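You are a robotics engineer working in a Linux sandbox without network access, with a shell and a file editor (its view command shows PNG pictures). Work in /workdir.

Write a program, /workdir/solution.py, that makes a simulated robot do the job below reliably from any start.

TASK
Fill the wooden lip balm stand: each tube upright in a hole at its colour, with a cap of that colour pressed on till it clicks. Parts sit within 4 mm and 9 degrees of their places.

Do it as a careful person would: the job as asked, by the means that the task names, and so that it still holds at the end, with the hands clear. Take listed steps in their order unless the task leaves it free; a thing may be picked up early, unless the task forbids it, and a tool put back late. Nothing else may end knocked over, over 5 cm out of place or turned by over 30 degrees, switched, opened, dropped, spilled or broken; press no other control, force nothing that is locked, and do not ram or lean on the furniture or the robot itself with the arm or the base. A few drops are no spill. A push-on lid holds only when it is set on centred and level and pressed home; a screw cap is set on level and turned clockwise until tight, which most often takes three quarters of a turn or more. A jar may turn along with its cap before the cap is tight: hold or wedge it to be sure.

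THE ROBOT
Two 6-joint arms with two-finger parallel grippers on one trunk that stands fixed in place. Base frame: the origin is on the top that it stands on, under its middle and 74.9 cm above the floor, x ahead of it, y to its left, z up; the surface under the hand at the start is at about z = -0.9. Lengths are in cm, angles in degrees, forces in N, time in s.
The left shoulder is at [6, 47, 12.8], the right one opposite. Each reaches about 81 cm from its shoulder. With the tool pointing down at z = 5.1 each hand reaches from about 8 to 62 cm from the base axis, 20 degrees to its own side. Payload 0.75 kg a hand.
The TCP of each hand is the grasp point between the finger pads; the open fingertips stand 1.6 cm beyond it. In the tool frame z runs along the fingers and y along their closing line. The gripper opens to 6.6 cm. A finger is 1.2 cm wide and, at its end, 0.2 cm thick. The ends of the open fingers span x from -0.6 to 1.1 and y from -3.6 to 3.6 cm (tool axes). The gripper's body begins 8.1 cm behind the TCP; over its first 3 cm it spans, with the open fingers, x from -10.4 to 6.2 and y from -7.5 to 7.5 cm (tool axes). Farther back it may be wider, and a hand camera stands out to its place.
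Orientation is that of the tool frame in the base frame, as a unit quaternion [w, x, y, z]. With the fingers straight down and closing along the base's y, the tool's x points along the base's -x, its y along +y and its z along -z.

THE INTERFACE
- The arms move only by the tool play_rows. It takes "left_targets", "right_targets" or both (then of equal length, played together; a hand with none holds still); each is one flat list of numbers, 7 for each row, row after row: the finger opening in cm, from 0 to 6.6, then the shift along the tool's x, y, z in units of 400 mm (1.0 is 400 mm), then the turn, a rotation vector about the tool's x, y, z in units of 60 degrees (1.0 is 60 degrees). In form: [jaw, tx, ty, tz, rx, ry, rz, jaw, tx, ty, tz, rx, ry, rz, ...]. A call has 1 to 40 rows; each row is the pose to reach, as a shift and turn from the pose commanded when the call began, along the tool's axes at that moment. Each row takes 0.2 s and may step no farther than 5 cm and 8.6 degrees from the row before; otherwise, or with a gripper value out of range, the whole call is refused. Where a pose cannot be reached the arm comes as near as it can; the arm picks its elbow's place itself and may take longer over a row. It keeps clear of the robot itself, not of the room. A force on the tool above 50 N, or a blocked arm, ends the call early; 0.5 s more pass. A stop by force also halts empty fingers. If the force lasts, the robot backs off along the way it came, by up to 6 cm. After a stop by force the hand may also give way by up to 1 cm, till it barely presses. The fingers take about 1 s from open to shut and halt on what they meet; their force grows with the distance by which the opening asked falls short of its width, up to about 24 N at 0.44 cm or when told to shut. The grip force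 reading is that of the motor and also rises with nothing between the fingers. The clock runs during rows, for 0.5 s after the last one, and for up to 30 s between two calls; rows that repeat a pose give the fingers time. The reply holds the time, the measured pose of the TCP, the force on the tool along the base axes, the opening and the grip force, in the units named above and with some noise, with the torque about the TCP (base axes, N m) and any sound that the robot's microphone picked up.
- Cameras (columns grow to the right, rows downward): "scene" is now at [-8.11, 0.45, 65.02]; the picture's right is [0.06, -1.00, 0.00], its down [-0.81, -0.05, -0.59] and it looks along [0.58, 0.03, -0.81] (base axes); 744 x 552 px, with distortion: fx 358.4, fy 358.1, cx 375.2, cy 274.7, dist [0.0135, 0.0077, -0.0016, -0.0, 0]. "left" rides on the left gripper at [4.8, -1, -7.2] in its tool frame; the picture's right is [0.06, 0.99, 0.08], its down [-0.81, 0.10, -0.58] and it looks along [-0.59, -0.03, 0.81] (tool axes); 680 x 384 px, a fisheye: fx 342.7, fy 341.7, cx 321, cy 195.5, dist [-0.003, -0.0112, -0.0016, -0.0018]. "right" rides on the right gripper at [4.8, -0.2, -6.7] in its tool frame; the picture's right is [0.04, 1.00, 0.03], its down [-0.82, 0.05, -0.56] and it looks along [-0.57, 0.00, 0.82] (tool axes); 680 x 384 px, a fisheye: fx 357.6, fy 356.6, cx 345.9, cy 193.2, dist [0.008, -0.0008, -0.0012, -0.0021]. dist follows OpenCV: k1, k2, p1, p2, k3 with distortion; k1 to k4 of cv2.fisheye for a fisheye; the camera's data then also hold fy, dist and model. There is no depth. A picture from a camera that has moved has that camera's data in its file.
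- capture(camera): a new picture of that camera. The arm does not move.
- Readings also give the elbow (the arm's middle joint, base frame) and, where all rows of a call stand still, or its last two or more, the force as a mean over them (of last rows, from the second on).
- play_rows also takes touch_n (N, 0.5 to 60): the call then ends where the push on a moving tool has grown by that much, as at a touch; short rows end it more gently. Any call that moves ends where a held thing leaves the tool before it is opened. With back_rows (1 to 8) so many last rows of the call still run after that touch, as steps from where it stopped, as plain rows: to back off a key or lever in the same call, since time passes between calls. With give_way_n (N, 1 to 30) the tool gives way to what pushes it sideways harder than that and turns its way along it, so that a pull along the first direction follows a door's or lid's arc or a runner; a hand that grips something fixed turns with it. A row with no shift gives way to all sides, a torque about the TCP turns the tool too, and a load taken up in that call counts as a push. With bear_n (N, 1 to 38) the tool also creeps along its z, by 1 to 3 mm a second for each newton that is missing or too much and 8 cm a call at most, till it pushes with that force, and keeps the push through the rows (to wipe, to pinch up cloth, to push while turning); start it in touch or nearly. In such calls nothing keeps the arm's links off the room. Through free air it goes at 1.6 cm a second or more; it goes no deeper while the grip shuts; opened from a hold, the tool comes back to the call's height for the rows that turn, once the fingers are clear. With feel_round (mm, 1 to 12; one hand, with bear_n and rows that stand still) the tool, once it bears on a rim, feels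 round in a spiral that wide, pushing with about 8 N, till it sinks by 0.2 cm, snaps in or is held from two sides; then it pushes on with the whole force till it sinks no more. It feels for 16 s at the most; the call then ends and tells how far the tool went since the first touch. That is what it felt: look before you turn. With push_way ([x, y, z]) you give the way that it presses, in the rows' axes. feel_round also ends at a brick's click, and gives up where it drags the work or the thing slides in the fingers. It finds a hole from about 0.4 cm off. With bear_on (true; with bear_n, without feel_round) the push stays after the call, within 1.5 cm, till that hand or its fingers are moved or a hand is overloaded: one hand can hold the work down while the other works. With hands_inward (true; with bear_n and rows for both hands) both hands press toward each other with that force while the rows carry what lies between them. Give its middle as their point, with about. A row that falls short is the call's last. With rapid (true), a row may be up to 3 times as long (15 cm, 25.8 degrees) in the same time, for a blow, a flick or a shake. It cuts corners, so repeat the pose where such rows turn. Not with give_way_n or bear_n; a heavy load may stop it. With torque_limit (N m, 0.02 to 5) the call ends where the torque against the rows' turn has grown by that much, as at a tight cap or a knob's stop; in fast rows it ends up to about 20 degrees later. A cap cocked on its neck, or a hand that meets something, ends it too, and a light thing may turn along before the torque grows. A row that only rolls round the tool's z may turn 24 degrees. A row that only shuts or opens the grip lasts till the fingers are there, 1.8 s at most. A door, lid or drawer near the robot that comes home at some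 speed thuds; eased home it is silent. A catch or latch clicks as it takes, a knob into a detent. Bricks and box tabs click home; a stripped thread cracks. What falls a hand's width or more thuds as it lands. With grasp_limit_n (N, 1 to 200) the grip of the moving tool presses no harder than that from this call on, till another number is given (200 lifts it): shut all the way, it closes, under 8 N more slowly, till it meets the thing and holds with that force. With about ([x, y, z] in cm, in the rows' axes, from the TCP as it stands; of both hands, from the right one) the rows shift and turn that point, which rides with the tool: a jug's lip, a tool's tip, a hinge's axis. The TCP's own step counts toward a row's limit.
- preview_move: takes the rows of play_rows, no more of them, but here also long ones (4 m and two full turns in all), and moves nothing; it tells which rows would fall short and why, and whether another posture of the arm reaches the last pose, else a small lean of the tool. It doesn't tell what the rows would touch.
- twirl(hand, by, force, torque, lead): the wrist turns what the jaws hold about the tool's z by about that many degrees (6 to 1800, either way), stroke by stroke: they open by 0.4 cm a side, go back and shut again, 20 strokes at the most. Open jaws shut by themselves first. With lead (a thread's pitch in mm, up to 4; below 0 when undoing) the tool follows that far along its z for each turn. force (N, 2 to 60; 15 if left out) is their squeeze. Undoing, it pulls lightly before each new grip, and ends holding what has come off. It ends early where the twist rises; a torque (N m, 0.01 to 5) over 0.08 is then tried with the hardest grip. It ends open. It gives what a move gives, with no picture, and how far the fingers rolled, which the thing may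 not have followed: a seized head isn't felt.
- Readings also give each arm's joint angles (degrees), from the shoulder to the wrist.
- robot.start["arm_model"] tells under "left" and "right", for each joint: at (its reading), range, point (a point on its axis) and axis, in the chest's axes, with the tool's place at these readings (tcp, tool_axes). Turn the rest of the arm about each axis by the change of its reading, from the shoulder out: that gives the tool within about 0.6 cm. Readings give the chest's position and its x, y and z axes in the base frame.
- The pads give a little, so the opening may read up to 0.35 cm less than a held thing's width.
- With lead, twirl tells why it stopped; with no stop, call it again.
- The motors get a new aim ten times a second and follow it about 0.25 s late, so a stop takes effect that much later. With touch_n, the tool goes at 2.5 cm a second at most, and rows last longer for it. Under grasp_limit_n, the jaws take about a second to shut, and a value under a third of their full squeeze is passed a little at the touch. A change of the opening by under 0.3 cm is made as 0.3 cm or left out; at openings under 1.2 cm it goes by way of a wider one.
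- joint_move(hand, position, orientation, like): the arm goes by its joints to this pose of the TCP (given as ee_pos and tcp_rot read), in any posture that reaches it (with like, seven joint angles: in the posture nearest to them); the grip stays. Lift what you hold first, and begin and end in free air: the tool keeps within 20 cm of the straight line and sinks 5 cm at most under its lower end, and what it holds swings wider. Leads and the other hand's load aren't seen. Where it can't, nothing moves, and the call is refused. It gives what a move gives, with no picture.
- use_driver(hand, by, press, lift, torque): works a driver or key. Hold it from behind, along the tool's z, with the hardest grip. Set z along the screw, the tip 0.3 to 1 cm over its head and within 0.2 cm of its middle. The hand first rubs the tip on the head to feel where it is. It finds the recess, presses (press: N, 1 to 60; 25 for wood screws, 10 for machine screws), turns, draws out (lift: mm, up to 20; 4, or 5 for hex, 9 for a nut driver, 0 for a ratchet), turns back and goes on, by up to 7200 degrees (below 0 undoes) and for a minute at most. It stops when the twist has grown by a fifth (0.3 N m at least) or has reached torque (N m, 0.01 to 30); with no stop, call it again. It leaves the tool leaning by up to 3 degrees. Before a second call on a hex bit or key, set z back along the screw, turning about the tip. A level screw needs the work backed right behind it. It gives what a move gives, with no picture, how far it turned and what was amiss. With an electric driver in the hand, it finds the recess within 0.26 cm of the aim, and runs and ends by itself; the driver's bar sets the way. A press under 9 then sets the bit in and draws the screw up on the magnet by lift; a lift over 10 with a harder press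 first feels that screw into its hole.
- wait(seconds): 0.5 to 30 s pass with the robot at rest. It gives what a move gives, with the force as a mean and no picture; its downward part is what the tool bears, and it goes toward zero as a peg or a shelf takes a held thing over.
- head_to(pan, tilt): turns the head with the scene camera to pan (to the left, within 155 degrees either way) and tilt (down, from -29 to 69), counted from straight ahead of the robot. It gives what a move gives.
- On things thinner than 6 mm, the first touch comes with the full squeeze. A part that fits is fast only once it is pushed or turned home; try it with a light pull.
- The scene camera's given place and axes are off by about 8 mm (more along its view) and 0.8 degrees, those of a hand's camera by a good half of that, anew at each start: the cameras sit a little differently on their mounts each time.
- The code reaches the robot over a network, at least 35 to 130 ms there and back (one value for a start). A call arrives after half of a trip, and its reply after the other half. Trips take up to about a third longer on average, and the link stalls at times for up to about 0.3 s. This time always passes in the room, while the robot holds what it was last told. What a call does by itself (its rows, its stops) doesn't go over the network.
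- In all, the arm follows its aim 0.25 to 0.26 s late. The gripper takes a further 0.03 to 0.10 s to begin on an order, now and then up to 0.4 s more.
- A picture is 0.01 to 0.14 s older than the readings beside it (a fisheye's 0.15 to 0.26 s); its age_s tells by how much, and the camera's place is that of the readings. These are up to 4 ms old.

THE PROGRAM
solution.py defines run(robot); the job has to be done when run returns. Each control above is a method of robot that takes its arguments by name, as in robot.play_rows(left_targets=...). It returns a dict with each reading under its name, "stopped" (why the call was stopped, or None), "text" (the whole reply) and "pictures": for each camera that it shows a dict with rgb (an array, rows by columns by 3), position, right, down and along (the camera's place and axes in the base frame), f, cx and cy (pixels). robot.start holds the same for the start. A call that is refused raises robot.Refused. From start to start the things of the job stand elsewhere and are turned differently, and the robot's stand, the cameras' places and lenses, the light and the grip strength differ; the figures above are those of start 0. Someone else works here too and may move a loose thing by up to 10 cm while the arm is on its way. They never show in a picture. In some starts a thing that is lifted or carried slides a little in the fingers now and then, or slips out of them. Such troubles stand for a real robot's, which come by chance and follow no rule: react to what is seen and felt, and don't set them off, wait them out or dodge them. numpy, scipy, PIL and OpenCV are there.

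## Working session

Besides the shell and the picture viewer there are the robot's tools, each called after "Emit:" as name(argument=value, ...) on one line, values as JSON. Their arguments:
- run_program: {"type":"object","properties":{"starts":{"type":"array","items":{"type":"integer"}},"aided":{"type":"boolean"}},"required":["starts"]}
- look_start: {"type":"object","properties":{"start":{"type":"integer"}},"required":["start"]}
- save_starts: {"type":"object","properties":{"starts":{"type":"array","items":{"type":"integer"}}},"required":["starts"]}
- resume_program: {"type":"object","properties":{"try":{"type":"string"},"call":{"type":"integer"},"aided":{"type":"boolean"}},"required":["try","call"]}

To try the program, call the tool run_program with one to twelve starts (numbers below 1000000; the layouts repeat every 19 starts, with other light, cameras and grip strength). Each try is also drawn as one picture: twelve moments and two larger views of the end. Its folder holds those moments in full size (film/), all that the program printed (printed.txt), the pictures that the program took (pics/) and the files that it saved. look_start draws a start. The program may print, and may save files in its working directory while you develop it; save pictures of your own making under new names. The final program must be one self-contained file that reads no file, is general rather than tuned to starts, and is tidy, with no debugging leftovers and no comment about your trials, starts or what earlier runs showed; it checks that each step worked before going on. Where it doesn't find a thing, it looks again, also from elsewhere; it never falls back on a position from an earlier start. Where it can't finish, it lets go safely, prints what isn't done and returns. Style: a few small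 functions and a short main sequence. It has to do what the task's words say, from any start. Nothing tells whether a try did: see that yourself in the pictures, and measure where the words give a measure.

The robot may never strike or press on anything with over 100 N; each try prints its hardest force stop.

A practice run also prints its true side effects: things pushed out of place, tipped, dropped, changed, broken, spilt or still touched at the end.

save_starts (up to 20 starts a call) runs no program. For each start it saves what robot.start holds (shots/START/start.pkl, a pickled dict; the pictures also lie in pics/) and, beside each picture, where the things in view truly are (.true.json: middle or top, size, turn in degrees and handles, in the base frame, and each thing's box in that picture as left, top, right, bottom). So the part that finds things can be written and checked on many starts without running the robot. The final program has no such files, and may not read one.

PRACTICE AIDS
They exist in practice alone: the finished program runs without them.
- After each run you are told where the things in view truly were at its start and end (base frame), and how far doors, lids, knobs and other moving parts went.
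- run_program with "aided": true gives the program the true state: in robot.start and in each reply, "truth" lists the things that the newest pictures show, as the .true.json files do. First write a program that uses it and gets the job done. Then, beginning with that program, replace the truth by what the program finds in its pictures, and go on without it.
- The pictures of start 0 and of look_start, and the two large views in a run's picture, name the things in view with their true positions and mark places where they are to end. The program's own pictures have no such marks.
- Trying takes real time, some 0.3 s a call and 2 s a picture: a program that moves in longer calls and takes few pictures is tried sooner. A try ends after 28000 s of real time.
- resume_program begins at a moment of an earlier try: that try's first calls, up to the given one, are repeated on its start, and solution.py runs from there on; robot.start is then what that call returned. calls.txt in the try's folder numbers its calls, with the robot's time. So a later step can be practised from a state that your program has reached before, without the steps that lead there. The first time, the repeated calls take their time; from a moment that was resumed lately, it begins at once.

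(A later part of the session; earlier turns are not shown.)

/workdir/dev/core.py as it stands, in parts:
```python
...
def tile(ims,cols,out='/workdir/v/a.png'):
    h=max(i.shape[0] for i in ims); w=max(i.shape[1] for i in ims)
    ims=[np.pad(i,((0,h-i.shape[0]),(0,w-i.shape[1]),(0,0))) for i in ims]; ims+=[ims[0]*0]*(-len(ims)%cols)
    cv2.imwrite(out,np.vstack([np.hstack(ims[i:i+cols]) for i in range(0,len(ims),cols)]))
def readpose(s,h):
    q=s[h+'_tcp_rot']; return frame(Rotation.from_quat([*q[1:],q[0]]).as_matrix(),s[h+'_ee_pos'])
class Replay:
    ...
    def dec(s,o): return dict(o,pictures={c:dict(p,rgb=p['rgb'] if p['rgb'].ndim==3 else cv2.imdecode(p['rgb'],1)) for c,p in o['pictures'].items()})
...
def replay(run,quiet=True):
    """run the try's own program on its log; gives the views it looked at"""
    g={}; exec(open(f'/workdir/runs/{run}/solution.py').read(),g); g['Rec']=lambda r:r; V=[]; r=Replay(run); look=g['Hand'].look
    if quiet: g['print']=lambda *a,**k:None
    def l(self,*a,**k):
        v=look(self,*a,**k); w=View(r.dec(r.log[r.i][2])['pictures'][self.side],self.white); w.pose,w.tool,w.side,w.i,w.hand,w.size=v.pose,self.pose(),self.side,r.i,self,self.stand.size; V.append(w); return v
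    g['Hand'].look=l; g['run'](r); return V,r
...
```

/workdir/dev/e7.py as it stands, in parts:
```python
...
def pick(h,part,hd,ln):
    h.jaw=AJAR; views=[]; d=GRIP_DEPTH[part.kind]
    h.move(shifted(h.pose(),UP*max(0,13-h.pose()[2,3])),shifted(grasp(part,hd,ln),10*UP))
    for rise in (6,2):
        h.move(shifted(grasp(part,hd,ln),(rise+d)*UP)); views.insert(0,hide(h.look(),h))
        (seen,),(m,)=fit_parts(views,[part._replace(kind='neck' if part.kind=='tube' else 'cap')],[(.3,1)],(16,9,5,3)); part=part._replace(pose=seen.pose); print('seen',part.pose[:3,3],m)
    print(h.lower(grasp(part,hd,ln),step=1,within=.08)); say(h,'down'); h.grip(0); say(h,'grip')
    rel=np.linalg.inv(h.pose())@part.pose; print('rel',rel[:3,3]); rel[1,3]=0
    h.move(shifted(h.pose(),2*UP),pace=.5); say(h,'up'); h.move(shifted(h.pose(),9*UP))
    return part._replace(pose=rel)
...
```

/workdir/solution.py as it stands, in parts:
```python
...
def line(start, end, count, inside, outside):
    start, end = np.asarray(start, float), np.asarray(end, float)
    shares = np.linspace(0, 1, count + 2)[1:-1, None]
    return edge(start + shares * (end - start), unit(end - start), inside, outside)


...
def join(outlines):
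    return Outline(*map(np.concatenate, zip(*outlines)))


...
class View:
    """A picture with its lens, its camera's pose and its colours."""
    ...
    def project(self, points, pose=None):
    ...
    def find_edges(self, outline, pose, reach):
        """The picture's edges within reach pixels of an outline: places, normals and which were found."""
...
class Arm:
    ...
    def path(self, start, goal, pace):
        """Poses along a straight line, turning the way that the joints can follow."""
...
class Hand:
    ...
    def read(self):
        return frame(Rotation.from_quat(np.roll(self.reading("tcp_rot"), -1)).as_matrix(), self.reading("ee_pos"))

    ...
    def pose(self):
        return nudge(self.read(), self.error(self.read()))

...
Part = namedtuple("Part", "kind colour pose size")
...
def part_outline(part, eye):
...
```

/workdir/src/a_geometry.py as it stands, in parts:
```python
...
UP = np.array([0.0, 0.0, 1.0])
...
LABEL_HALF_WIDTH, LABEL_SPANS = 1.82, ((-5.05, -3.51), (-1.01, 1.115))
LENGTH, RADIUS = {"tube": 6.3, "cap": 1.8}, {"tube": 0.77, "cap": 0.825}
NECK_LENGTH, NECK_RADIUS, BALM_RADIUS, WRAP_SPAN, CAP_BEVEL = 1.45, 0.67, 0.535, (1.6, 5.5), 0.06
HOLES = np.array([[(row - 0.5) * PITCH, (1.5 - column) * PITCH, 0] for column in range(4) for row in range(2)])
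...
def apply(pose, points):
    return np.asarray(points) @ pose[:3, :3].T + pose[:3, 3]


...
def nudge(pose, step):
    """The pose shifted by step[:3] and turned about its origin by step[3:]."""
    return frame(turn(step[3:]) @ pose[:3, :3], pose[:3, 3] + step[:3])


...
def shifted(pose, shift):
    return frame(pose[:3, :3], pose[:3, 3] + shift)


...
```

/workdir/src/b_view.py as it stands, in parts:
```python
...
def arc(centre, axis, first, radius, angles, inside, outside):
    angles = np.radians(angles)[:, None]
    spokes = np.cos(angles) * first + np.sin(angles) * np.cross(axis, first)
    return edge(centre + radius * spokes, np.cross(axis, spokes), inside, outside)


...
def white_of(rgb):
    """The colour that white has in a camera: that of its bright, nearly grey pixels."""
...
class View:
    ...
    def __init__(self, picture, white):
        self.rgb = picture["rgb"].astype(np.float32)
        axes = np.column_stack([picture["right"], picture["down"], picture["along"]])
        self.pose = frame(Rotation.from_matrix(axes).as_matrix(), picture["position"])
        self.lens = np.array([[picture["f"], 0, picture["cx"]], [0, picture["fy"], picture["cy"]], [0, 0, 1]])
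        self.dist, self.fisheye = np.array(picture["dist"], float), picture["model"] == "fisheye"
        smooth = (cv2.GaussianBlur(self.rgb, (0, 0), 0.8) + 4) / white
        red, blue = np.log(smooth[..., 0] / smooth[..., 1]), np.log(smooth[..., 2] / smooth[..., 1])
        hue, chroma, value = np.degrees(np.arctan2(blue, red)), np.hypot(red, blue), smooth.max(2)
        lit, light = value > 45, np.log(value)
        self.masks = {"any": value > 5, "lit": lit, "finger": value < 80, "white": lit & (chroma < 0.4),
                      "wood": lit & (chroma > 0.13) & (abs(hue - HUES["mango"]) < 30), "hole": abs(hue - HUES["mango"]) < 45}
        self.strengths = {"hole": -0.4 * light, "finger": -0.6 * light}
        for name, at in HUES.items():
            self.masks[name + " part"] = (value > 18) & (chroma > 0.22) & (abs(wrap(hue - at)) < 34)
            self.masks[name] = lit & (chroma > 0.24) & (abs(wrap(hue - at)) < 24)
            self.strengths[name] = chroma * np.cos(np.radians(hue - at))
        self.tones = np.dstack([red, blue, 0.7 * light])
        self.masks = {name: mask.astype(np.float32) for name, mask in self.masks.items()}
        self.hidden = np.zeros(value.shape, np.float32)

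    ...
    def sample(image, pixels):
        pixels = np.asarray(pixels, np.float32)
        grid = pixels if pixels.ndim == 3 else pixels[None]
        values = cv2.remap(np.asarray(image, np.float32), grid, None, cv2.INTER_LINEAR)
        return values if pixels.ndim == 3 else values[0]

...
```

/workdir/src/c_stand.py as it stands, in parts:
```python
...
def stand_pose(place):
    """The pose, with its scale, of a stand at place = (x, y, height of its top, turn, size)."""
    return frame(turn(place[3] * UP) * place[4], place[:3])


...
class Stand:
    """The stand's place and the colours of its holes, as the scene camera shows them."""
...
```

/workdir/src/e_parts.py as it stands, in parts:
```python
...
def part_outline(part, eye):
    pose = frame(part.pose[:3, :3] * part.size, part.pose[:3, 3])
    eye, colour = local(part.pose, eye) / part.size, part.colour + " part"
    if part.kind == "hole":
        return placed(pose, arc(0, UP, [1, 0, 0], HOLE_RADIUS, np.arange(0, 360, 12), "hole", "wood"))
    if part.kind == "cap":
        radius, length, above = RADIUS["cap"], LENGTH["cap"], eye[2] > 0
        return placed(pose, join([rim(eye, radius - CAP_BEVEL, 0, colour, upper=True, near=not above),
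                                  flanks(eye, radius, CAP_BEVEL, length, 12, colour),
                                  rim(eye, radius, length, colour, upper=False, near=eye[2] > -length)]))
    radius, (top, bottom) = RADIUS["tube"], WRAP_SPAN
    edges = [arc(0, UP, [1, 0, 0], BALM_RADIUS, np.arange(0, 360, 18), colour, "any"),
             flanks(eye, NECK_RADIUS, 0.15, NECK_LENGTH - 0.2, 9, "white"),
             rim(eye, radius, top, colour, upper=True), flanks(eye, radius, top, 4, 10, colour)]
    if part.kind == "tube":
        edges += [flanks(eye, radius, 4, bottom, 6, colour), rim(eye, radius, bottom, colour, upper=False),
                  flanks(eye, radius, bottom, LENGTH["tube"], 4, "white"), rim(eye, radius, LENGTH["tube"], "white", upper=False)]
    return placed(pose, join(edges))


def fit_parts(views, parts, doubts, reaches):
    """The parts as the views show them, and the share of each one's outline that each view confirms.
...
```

View /workdir/runs/008_start0/film.png

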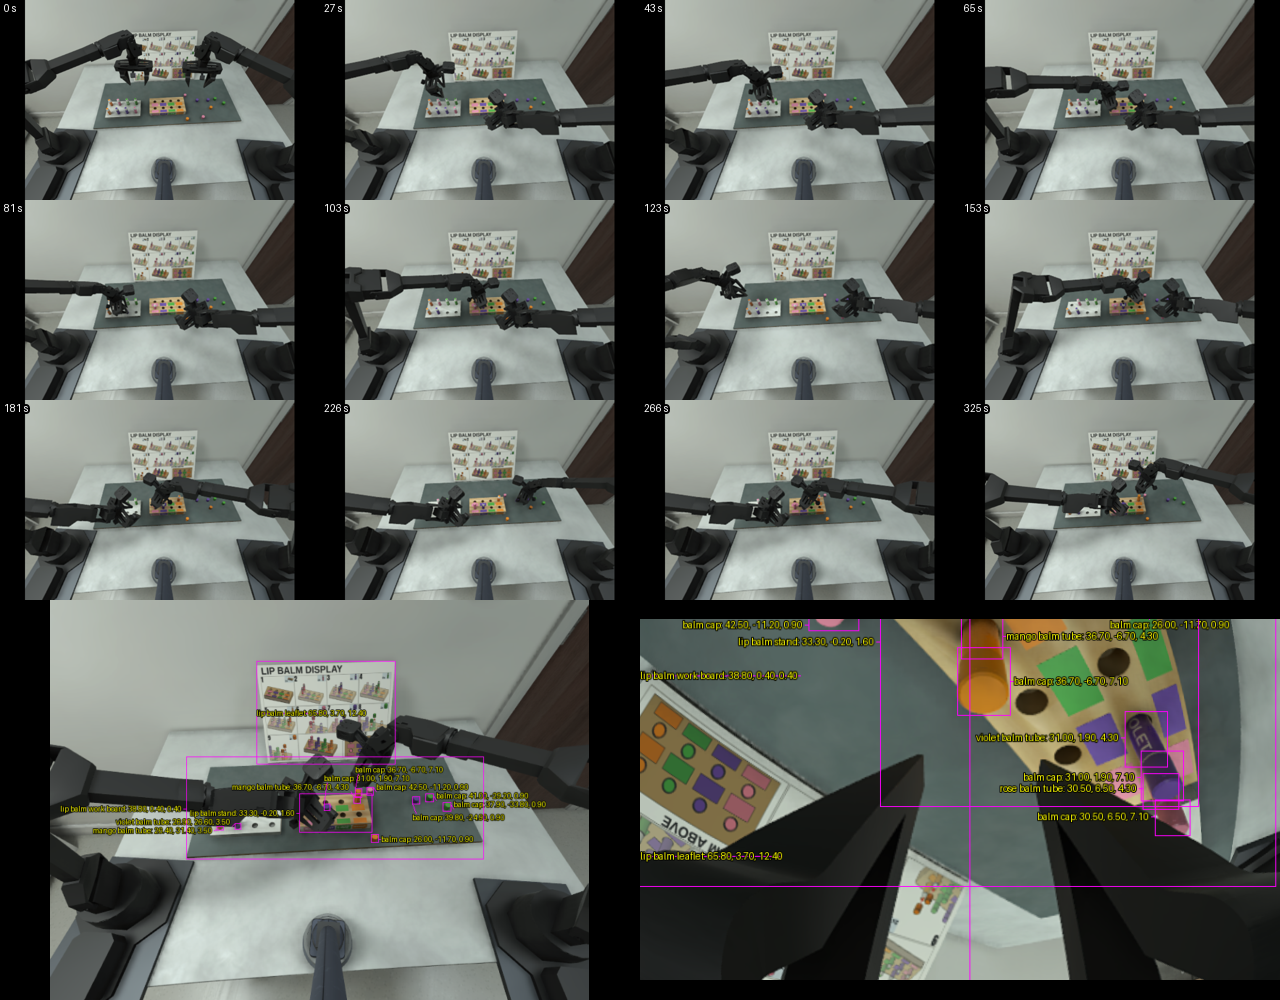

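```bash
cd /workdir
cat >> dev/core.py <<'E'
def fits(run,quiet=True):
    """replay a try; gives its calls of fit_parts as (call, views, parts, doubts, reaches, result)"""
    g={}; exec(open(f'/workdir/runs/{run}/solution.py').read(),g); g['Rec']=lambda r:r; r=Replay(run); fp=g['fit_parts']; out=[]; init=g['View'].__init__
    if quiet: g['print']=lambda *a,**k:None
    def i2(self,p,w): init(self,p,w); self.src=(p,w)
    g['View'].__init__=i2
    def f(views,parts,doubts,reaches):
        o=fp(views,parts,doubts,reaches); out.append((r.i,[(v.src,v.pose.copy(),np.packbits(v.hidden>0)) for v in views],[tuple(p) for p in parts],doubts,reaches,[tuple(p) for p in o[0]])); return o
    g['fit_parts']=f
    try: g['run'](r)
    except AssertionError as e: print('replay diverged',e)
    pickle.dump(out,open(f'/workdir/runs/{run}/fits.pkl','wb')); return out
def getfits(run):
    import os
    f=f'/workdir/runs/{run}/fits.pkl'; return pickle.load(open(f,'rb')) if os.path.exists(f) else fits(run)
def mkview(t):
    v=View(*t[0]); v.pose=t[1]; v.hidden=np.unpackbits(t[2]).reshape(v.hidden.shape).astype(np.float32); return v
def show(v,parts,W=240,H=400,txt='',gamma=.75):
    O=join([part_outline(p,v.pose[:3,3]) for p in parts]); T,N,ok=v.find_edges(O,v.pose,4); q=v.project(O.points)
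    lo,hi=q.min(0).clip(0),q.max(0).clip(0,v.hidden.shape[::-1]); sc=min(W/(hi[0]-lo[0]+16),H/(hi[1]-lo[1]+16)); M=np.array([[sc,0,W/2-sc*(lo[0]+hi[0])/2],[0,sc,H/2-sc*(lo[1]+hi[1])/2]])
    im=255*(v.rgb/255)**gamma; im[...,2]+=40*(v.hidden>0); im=cv2.warpAffine(im.clip(0,255).astype(np.uint8)[...,::-1].copy(),M,(W,H),flags=cv2.INTER_CUBIC)
    for a,b,o in zip(q,T,ok):
        A,B=[tuple((M@[*x,1]).round().astype(int).tolist()) for x in (a,b)]
        if o: cv2.line(im,A,B,(0,255,255),1)
        cv2.circle(im,A,1,(255,255,0) if o else (0,0,255),-1)
    cv2.putText(im,txt,(2,12),0,.45,(0,255,255)); return im
E
cat > dev/t7.py <<'E'
exec(open('/workdir/dev/core.py').read())
t=time.time(); F=getfits('008_start0'); print(time.time()-t,[f[0] for f in F]); ims=[]
for i,V,P,D,R,O in F:
    if i in map(int,sys.argv[1:]):
        for t in V: ims.append(show(mkview(t),[Part(*p) for p in O],200,420,txt=str(i)))
if ims: tile(ims,8)
E
python3 dev/t7.py
```

```text
11.708173513412476 [23, 25, 39, 47, 62, 75, 77, 88, 97, 114, 127, 129, 140, 147, 159, 172, 174, 185, 188, 201, 207, 218, 227, 229, 239, 247, 258, 265, 276, 285, 287, 296, 302, 316, 322, 333]
```

```bash
cd /workdir && python3 dev/t7.py 25 77 39 97 140 147 185 188 239 296 302 316
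```

```text
0.022394418716430664 [23, 25, 39, 47, 62, 75, 77, 88, 97, 114, 127, 129, 140, 147, 159, 172, 174, 185, 188, 201, 207, 218, 227, 229, 239, 247, 258, 265, 276, 285, 287, 296, 302, 316, 322, 333]
```

View /workdir/v/a.png

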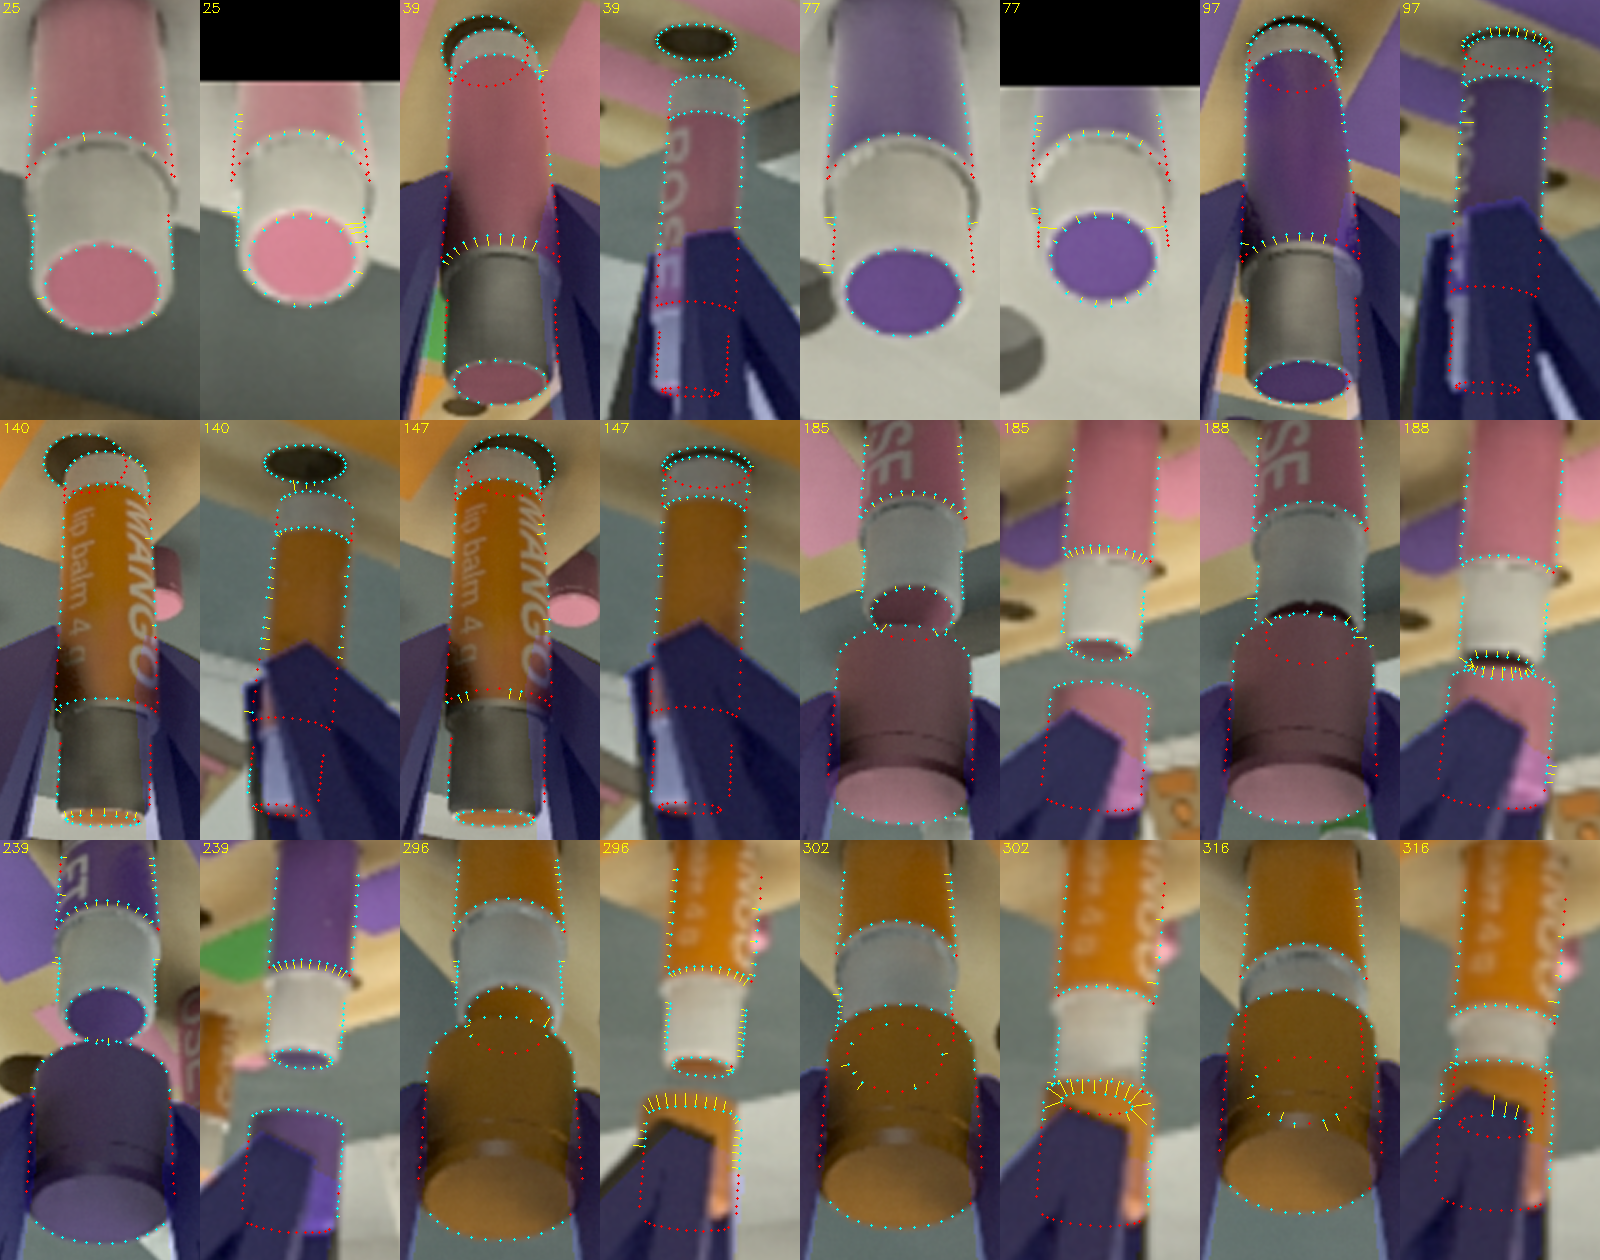

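```bash
cd /workdir && cat > dev/t8.py <<'E'
exec(open('/workdir/dev/core.py').read())
r=Replay('008_start0')
for lo,hi in ((236,246),(293,302)):
  for i in range(lo,hi):
    n,kw,s=r.log[i]
    if n=='play_rows':
        rows=np.array(list(kw.values())[0]).reshape(-1,7); print(i,s['time'],len(rows),s['right_ee_pos'],s['right_joint angles'],rows[-1,1:4]*40,rows[-1,4:]*60)
    else:
        c=kw['camera']; 
        if c=='right':
            M=np.linalg.inv(readpose(r.start,c))@View(r.start['pictures'][c],1).pose; print(i,'cap',(View(r.dec(s)['pictures'][c],1).pose@np.linalg.inv(M))[:3,3])
E
python3 dev/t8.py; sed -n 236,246p runs/008_start0/calls.txt
```

```text
236 230.1 6 [39.08, -18.23, 12.92] [36.6, 5.1, 0.0, 106.3, 13.2, 48.1, -37.9] [-3.56 -0.41 -8.3 ] [0.36 0.13 0.3 ]
237 233.1 12 [30.89, 1.97, 10.9] [63.3, 24.8, 0.0, 81.5, -0.7, 49.6, -2.9] [-12.48  15.82   8.74] [-0.86  0.76  1.4 ]
238 cap [30.91  2.01 10.92]
240 234.4 1 [30.89, 1.96, 10.52] [63.3, 25.0, 0.0, 81.9, -0.7, 49.0, -2.8] [0.16 0.05 0.36] [-0.11 -0.01  0.  ]
241 235.2 1 [30.93, 2.07, 10.07] [63.3, 25.4, 0.0, 82.1, -0.7, 48.4, -2.8] [0.15 0.05 0.36] [-0.12 -0.03  0.  ]
242 236.0 1 [30.84, 1.94, 9.89] [63.3, 25.5, 0.0, 82.3, -0.6, 48.6, -2.7] [0.14 0.04 0.  ] [-0.12  0.4   0.  ]
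243 236.8 1 [30.8, 1.91, 9.81] [63.3, 25.5, 0.0, 82.3, -0.6, 48.7, -2.7] [-0.11  0.01 -0.  ] [-0.02 -0.32 -0.  ]
244 237.6 1 [30.79, 2.0, 9.76] [63.3, 25.6, 0.0, 82.3, -0.4, 48.4, -2.7] [-0.09 -0.02 -0.  ] [ 0.05 -0.27 -0.03]
245 238.4 1 [30.76, 2.01, 9.76] [63.3, 25.6, 0.0, 82.3, -0.3, 48.4, -2.7] [-0.03 -0.06 -0.  ] [ 0.18 -0.08 -0.05]
293 285.3 6 [34.38, -25.64, 13.15] [32.7, -8.4, 0.0, 120.7, 10.0, 50.1, -34.3] [-2.96 -0.38 -8.54] [0.4  0.15 0.35]
294 288.2 11 [36.71, -6.61, 10.45] [52.2, 19.9, 0.0, 88.8, 1.8, 52.2, -10.0] [-15.27   7.48   9.19] [-1.16  1.33  0.87]
295 cap [36.71 -6.6  10.39]
297 289.5 1 [36.77, -6.54, 10.12] [52.2, 20.4, 0.0, 88.8, 1.9, 51.9, -9.9] [0.06 0.09 0.38] [-0.23 -0.22  0.  ]
298 290.3 1 [36.64, -6.35, 9.97] [52.2, 20.5, 0.0, 89.0, 2.8, 51.4, -10.3] [0.08 0.1  0.25] [-0.27 -0.03  0.  ]
299 291.3 1 [36.63, -6.51, 9.8] [52.2, 20.5, 0.0, 89.2, 2.4, 51.5, -10.3] [ 0.17 -0.09  0.08] [ 0.27  0.4  -0.08]
300 292.1 1 [36.7, -6.47, 9.68] [52.2, 20.5, 0.0, 89.5, 2.3, 50.8, -10.3] [-0.1  -0.03 -0.  ] [ 0.08 -0.29 -0.  ]
301 cap [36.71 -6.43  9.68]
236 230.1 s play_rows
237 233.1 s play_rows
238 233.2 s capture
239 233.4 s capture
240 234.4 s play_rows
241 235.2 s play_rows
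242 236.0 s play_rows
243 236.8 s play_rows
244 237.6 s play_rows
245 238.4 s play_rows
246 238.5 s capture
```

```bash
cd /workdir && sed -i 's/= 1.45, 0.67, 0.535, (1.6, 5.5), 0.06/= 1.3, 0.67, 0.535, (1.45, 5.5), 0.06/' src/a_geometry.py && sed -i 's/np.arange(0, 360, 18), colour, "any")/np.arange(0, 360, 18), colour, "grey")/' src/e_parts.py && python3 - <<'E'
s=open('/workdir/src/b_view.py').read()
s=s.replace('''"white": lit & (chroma < 0.4),''','''"white": lit & (chroma < 0.4), "grey": chroma < 0.4,''')
open('/workdir/src/b_view.py','w').write(s)
E
cat > dev/g2.py <<'E'
exec(open('/workdir/dev/core.py').read())
from scipy.optimize import least_squares
F=getfits('008_start0'); use=[25,77,129,39,47,88,97,147,174,229,287,185,188,239,201,258,316]
obs=[([mkview(t) for t in V],[Part(*p)._replace(size=1.004) for p in O],D,i) for i,V,P,D,R,O in F if i in use]
def getg(): return np.array([LENGTH['tube'],RADIUS['tube'],NECK_RADIUS,BALM_RADIUS,*WRAP_SPAN,LENGTH['cap'],RADIUS['cap'],CAP_BEVEL])
def setg(G):
    global NECK_RADIUS,BALM_RADIUS,WRAP_SPAN,CAP_BEVEL
    LENGTH['tube'],RADIUS['tube'],NECK_RADIUS,BALM_RADIUS,w0,w1,LENGTH['cap'],RADIUS['cap'],CAP_BEVEL=G; WRAP_SPAN=(w0,w1)
for it in range(3):
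    H=np.eye(9)*1; b=np.zeros(9); G=getg(); allr=[]
    for n,(V,P,D,i) in enumerate(obs):
        P,m=fit_parts(V,P,D,(7,4,3)); obs[n]=(V,P,D,i)
        if it==2: print(i,[p.pose[:3,3] for p in P],m)
        def outs(x):
            Q=[p._replace(pose=nudge(p.pose,x[6*k:6*k+6])) for k,p in enumerate(P)]; cams=[V[0].pose,shifted(V[1].pose,x[-3:])]
            return [(join([part_outline(q,c[:3,3]) for q in Q]),c) for c in cams]
        nx=6*len(P)+3; E=[v.find_edges(o,c,4) for v,(o,c) in zip(V,outs(np.zeros(nx)))]
        def res(z):
            setg(G+z[:9]); return np.concatenate([((v.project(o.points,c)-T)*N).sum(1)[ok] for v,(o,c),(T,N,ok) in zip(V,outs(z[9:]),E)])
        z=np.zeros(9+nx); r0=res(z); J=np.column_stack([(res(e*1e-4)-r0)/1e-4 for e in np.eye(len(z))]); setg(G)
        w=1/(1+(r0/1.5)**2)**2; A=J.T*w@J+np.diag(np.r_[np.zeros(9),1/np.hstack([np.repeat(d,3) for d in D]+[[.05]*3])**2]); g=J.T*w@r0
        K=A[:9,9:]@np.linalg.inv(A[9:,9:]); H+=A[:9,:9]-K@A[9:,:9]; b+=g[:9]-K@g[9:]; allr+=list(r0)
    setg(G-np.linalg.solve(H,b)); print(getg().round(3).tolist(),np.median(np.abs(allr)))
E
python3 dev/g2.py | sed 's/array//g'
```

```text
[6.264, 0.757, 0.663, 0.535, 1.468, 5.476, 1.802, 0.83, 0.05] 0.31412431276165775
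[6.26, 0.752, 0.66, 0.534, 1.474, 5.474, 1.8, 0.831, 0.044] 0.2610443392276056
25 [([28.04, 17.09,  6.75])] [([0.76, 0.46])]
39 [([30.51,  6.77, 10.45]), ([30.45,  6.49,  3.15])] [([0.57, 0.44]), ([0.47, 1.  ])]
47 [([30.49,  6.5 ,  9.64]), ([30.44,  6.51,  3.17])] [([0.57, 0.44]), ([0.43, 0.6 ])]
77 [([27.49, 21.88,  6.58])] [([0.54, 0.45])]
88 [([31.57,  2.2 , 10.6 ]), ([31.02,  1.91,  3.15])] [([0.7, 0.4]), ([0.6, 1. ])]
97 [([31.23,  1.88,  9.61]), ([31.04,  1.92,  3.14])] [([0.7 , 0.43]), ([0.5 , 0.47])]
129 [([32.14, 32.1 ,  6.62])] [([0.86, 0.42])]
147 [([36.87, -6.72,  9.73]), ([36.82, -6.62,  3.15])] [([0.64, 0.43]), ([0.57, 0.5 ])]
174 [([ 27.9 , -20.28,   1.72])] [([0.98, 0.68])]
185 [([30.52,  6.42, 10.09]), ([30.41,  6.41,  7.45])] [([0.62, 0.48]), ([0.85, 0.96])]
188 [([30.47,  6.42,  9.66]), ([30.39,  6.39,  7.48])] [([0.6 , 0.48]), ([0.8 , 0.82])]
201 [([30.39,  6.42,  8.65]), ([30.38,  6.41,  7.47])] [([0.58, 0.48]), ([0.42, 0.51])]
229 [([ 39.35, -18.13,   1.77])] [([1. , 0.8])]
239 [([31.03,  1.92, 10.46]), ([31.01,  1.91,  7.45])] [([0.52, 0.52]), ([0.82, 0.92])]
258 [([30.95,  2.01,  8.85]), ([30.98,  1.94,  7.45])] [([0.54, 0.54]), ([0.45, 0.55])]
287 [([ 34.55, -25.6 ,   1.69])] [([1.  , 0.96])]
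316 [([36.8 , -6.69,  8.67]), ([36.78, -6.68,  7.46])] [([0.56, 0.58]), ([0.44, 0.48])]
[6.257, 0.75, 0.659, 0.534, 1.477, 5.472, 1.799, 0.831, 0.042] 0.254196477092544
```

```bash
cd /workdir && python3 - <<'E'
s=open('/workdir/src/a_geometry.py').read()
s=s.replace('{"tube": 6.3, "cap": 1.8}, {"tube": 0.77, "cap": 0.825}','{"tube": 6.27, "cap": 1.8}, {"tube": 0.755, "cap": 0.83}').replace('1.3, 0.67, 0.535, (1.45, 5.5), 0.06','1.3, 0.66, 0.534, (1.475, 5.47), 0.05')
open('/workdir/src/a_geometry.py','w').write(s)
E
cat > dev/t9.py <<'E'
exec(open('/workdir/dev/core.py').read())
ims=[]
for s in range(8):
    S=pickle.load(open(f'/workdir/shots/{s}/start.pkl','rb')); p=S['pictures']['scene']; v=View(p,white_of(p['rgb']))
    st=Stand(v); P=stand_pose(st.place)
    T=json.load(open(f'/workdir/shots/{s}/pics/000_scene.true.json'))['things']
    tu=apply(np.linalg.inv(P),[t['centre'] for t in T if 'tube' in t['name']]); ca=apply(np.linalg.inv(P),[t['centre'] for t in T if 'cap' in t['name']])
    u=np.linalg.svd(tu-tu.mean(0))[2][0]
    print(s,st.place,round(st.seen,2),'tray',tu.mean(0),round(np.degrees(np.arctan(u[0]/u[1])),1),'caps',ca.min(0)[:2],ca.max(0)[:2])
    if s in(0,3,4,6):
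        G=np.dstack([*np.meshgrid(np.arange(32,-30,-.16),np.arange(62,-62,-.16),indexing='ij')]); G=np.dstack([G,G[...,0]*0-(3.2 if s else 1.3)])
        im=v.sample(v.rgb,v.project(apply(P,G))).astype(np.uint8)[...,::-1].copy()
        m=((abs(G[...,0]+5)%10<.16)|(abs(G[...,0])%10<.16))&((abs(G[...,1])%5<.5))|((abs(G[...,1])%5<.16)&(abs(G[...,0])%5<.5)); im[m]=(0,0,255); ims.append(im)
tile(ims,2)
E
python3 dev/t9.py
```

```text
0 [33.18 -0.62  3.5   6.59  0.99] 0.79 tray [-0.2  25.53  0.  ] -0.3 caps [ -8.46 -33.69] [  8.09 -10.24]
1 [32.53 -4.9   3.5  -2.72  1.01] 0.79 tray [-0.69 24.84  0.1 ] 0.6 caps [ -6.88 -31.77] [  6.04 -11.61]
2 [31.01 -5.16  3.5   7.02  0.99] 0.77 tray [-0.42 25.78  0.2 ] 0.8 caps [-10.64 -36.02] [ 7.   -9.04]
3 [31.67  2.48  3.5  -1.58  1.  ] 0.77 tray [-0.8  26.21  0.4 ] -0.9 caps [-10.18 -36.81] [  7.46 -14.38]
4 [30.48 -4.15  3.5   0.8   1.02] 0.76 tray [-0.41 25.03  0.1 ] 0.1 caps [ -6.1  -34.93] [  9.46 -12.35]
5 [31.13  0.32  3.5  -4.59  1.02] 0.85 tray [ 0.46 25.17  0.69] 0.1 caps [-12.42 -37.69] [  4.18 -12.14]
6 [27.4  -2.67  3.5   3.43  1.08] 0.83 tray [-0.82 24.55  0.84] 0.1 caps [ -6.68 -30.14] [  5.04 -12.31]
7 [34.13 -3.19  3.5   3.04  1.06] 0.75 tray [-1.5  24.37  0.38] 0.3 caps [ -9.91 -35.28] [  1.93 -14.64]
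```

View /workdir/v/a.png

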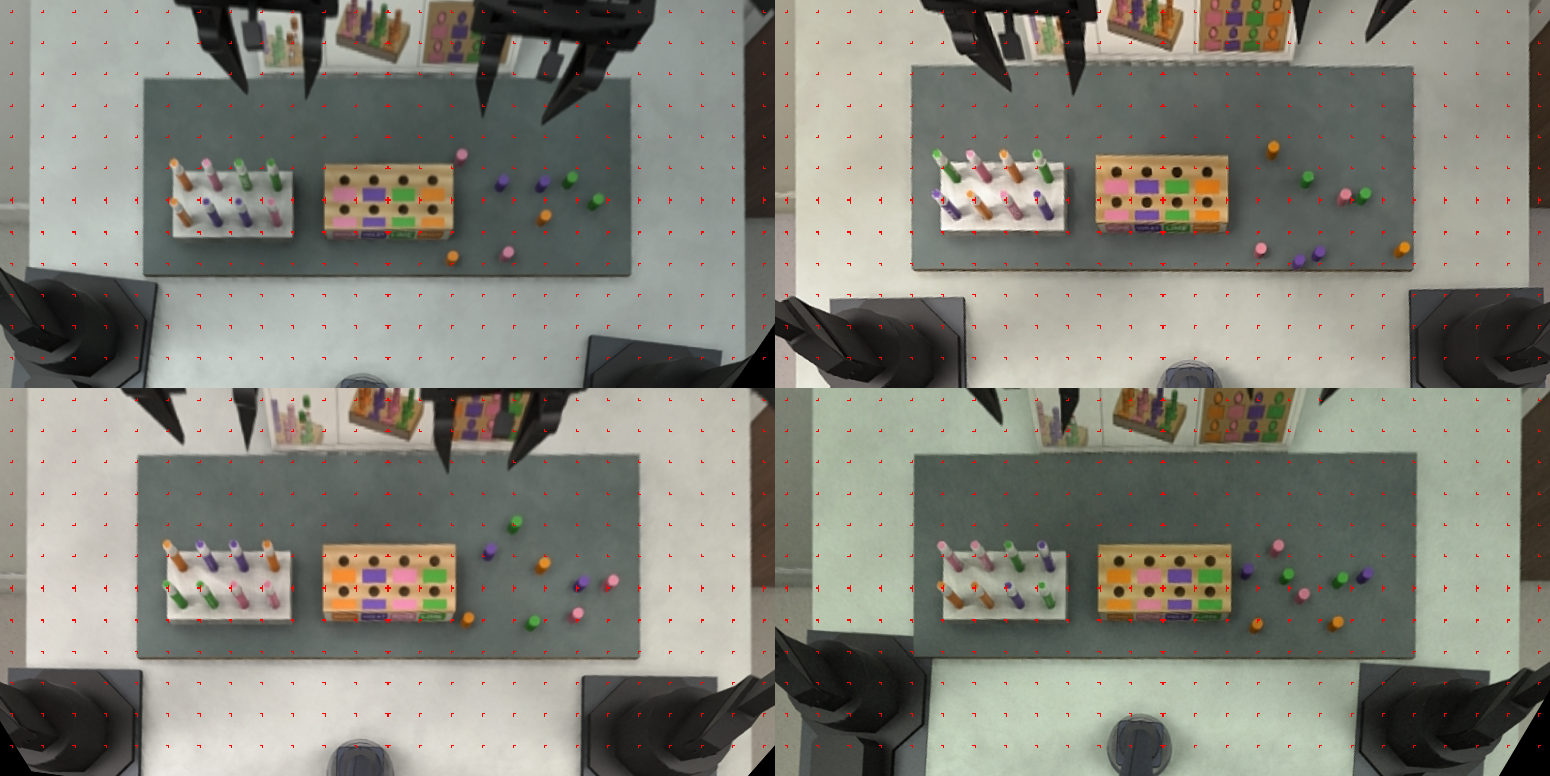

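```bash
cd /workdir && cat > dev/t10.py <<'E'
exec(open('/workdir/dev/core.py').read())
F={f[0]:f for f in getfits('008_start0')}
for t in F[77][1]:
    v=mkview(t); g=cv2.blur(v.rgb.mean(2),(3,3)); A=arc(0,UP,[1,0,0],1,np.arange(0,360,10),'','').points
    print(max((round(float((v.sample(g,v.project(A*.95+[28.08,17.1,z]))-v.sample(g,v.project(A*.7+[28.08,17.1,z]))).mean())),round(z,2)) for z in np.arange(1,3.5,.05)))
E
python3 dev/t10.py; cat src/b_view.py | sed -n 38,75p
```

```text
(96, np.float64(1.55))
(86, np.float64(1.55))
    white = np.median(grey[grey.mean(1) > np.percentile(grey.mean(1), 80)], axis=0)
    return white / white.mean()


class View:
    """A picture with its lens, its camera's pose and its colours."""

    def __init__(self, picture, white):
        self.rgb = picture["rgb"].astype(np.float32)
        axes = np.column_stack([picture["right"], picture["down"], picture["along"]])
        self.pose = frame(Rotation.from_matrix(axes).as_matrix(), picture["position"])
        self.lens = np.array([[picture["f"], 0, picture["cx"]], [0, picture["fy"], picture["cy"]], [0, 0, 1]])
        self.dist, self.fisheye = np.array(picture["dist"], float), picture["model"] == "fisheye"
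        smooth = (cv2.GaussianBlur(self.rgb, (0, 0), 0.8) + 4) / white
        red, blue = np.log(smooth[..., 0] / smooth[..., 1]), np.log(smooth[..., 2] / smooth[..., 1])
        hue, chroma, value = np.degrees(np.arctan2(blue, red)), np.hypot(red, blue), smooth.max(2)
        lit, light = value > 45, np.log(value)
        self.masks = {"any": value > 5, "lit": lit, "finger": value < 80, "white": lit & (chroma < 0.4), "grey": chroma < 0.4,
                      "wood": lit & (chroma > 0.13) & (abs(hue - HUES["mango"]) < 30), "hole": abs(hue - HUES["mango"]) < 45}
        self.strengths = {"hole": -0.4 * light, "finger": -0.6 * light}
        for name, at in HUES.items():
            self.masks[name + " part"] = (value > 18) & (chroma > 0.22) & (abs(wrap(hue - at)) < 34)
            self.masks[name] = lit & (chroma > 0.24) & (abs(wrap(hue - at)) < 24)
            self.strengths[name] = chroma * np.cos(np.radians(hue - at))
        self.tones = np.dstack([red, blue, 0.7 * light])
        self.masks = {name: mask.astype(np.float32) for name, mask in self.masks.items()}
        self.hidden = np.zeros(value.shape, np.float32)

    def project(self, points, pose=None):
        seen = local(self.pose if pose is None else pose, points)
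        off_axis = np.hypot(seen[..., 0], seen[..., 1]) + 1e-9
        if self.fisheye:
            angle = np.minimum(np.arctan2(off_axis, seen[..., 2]), 1.3)
            bent = angle * np.polyval([*self.dist[::-1], 1], angle ** 2)
            return seen[..., :2] * (bent / off_axis)[..., None] * self.lens.diagonal()[:2] + self.lens[:2, 2]
        pixels = cv2.projectPoints(seen.reshape(-1, 3), np.zeros(3), np.zeros(3), self.lens, self.dist)[0]
        return pixels.reshape(*seen.shape[:-1], 2)
```

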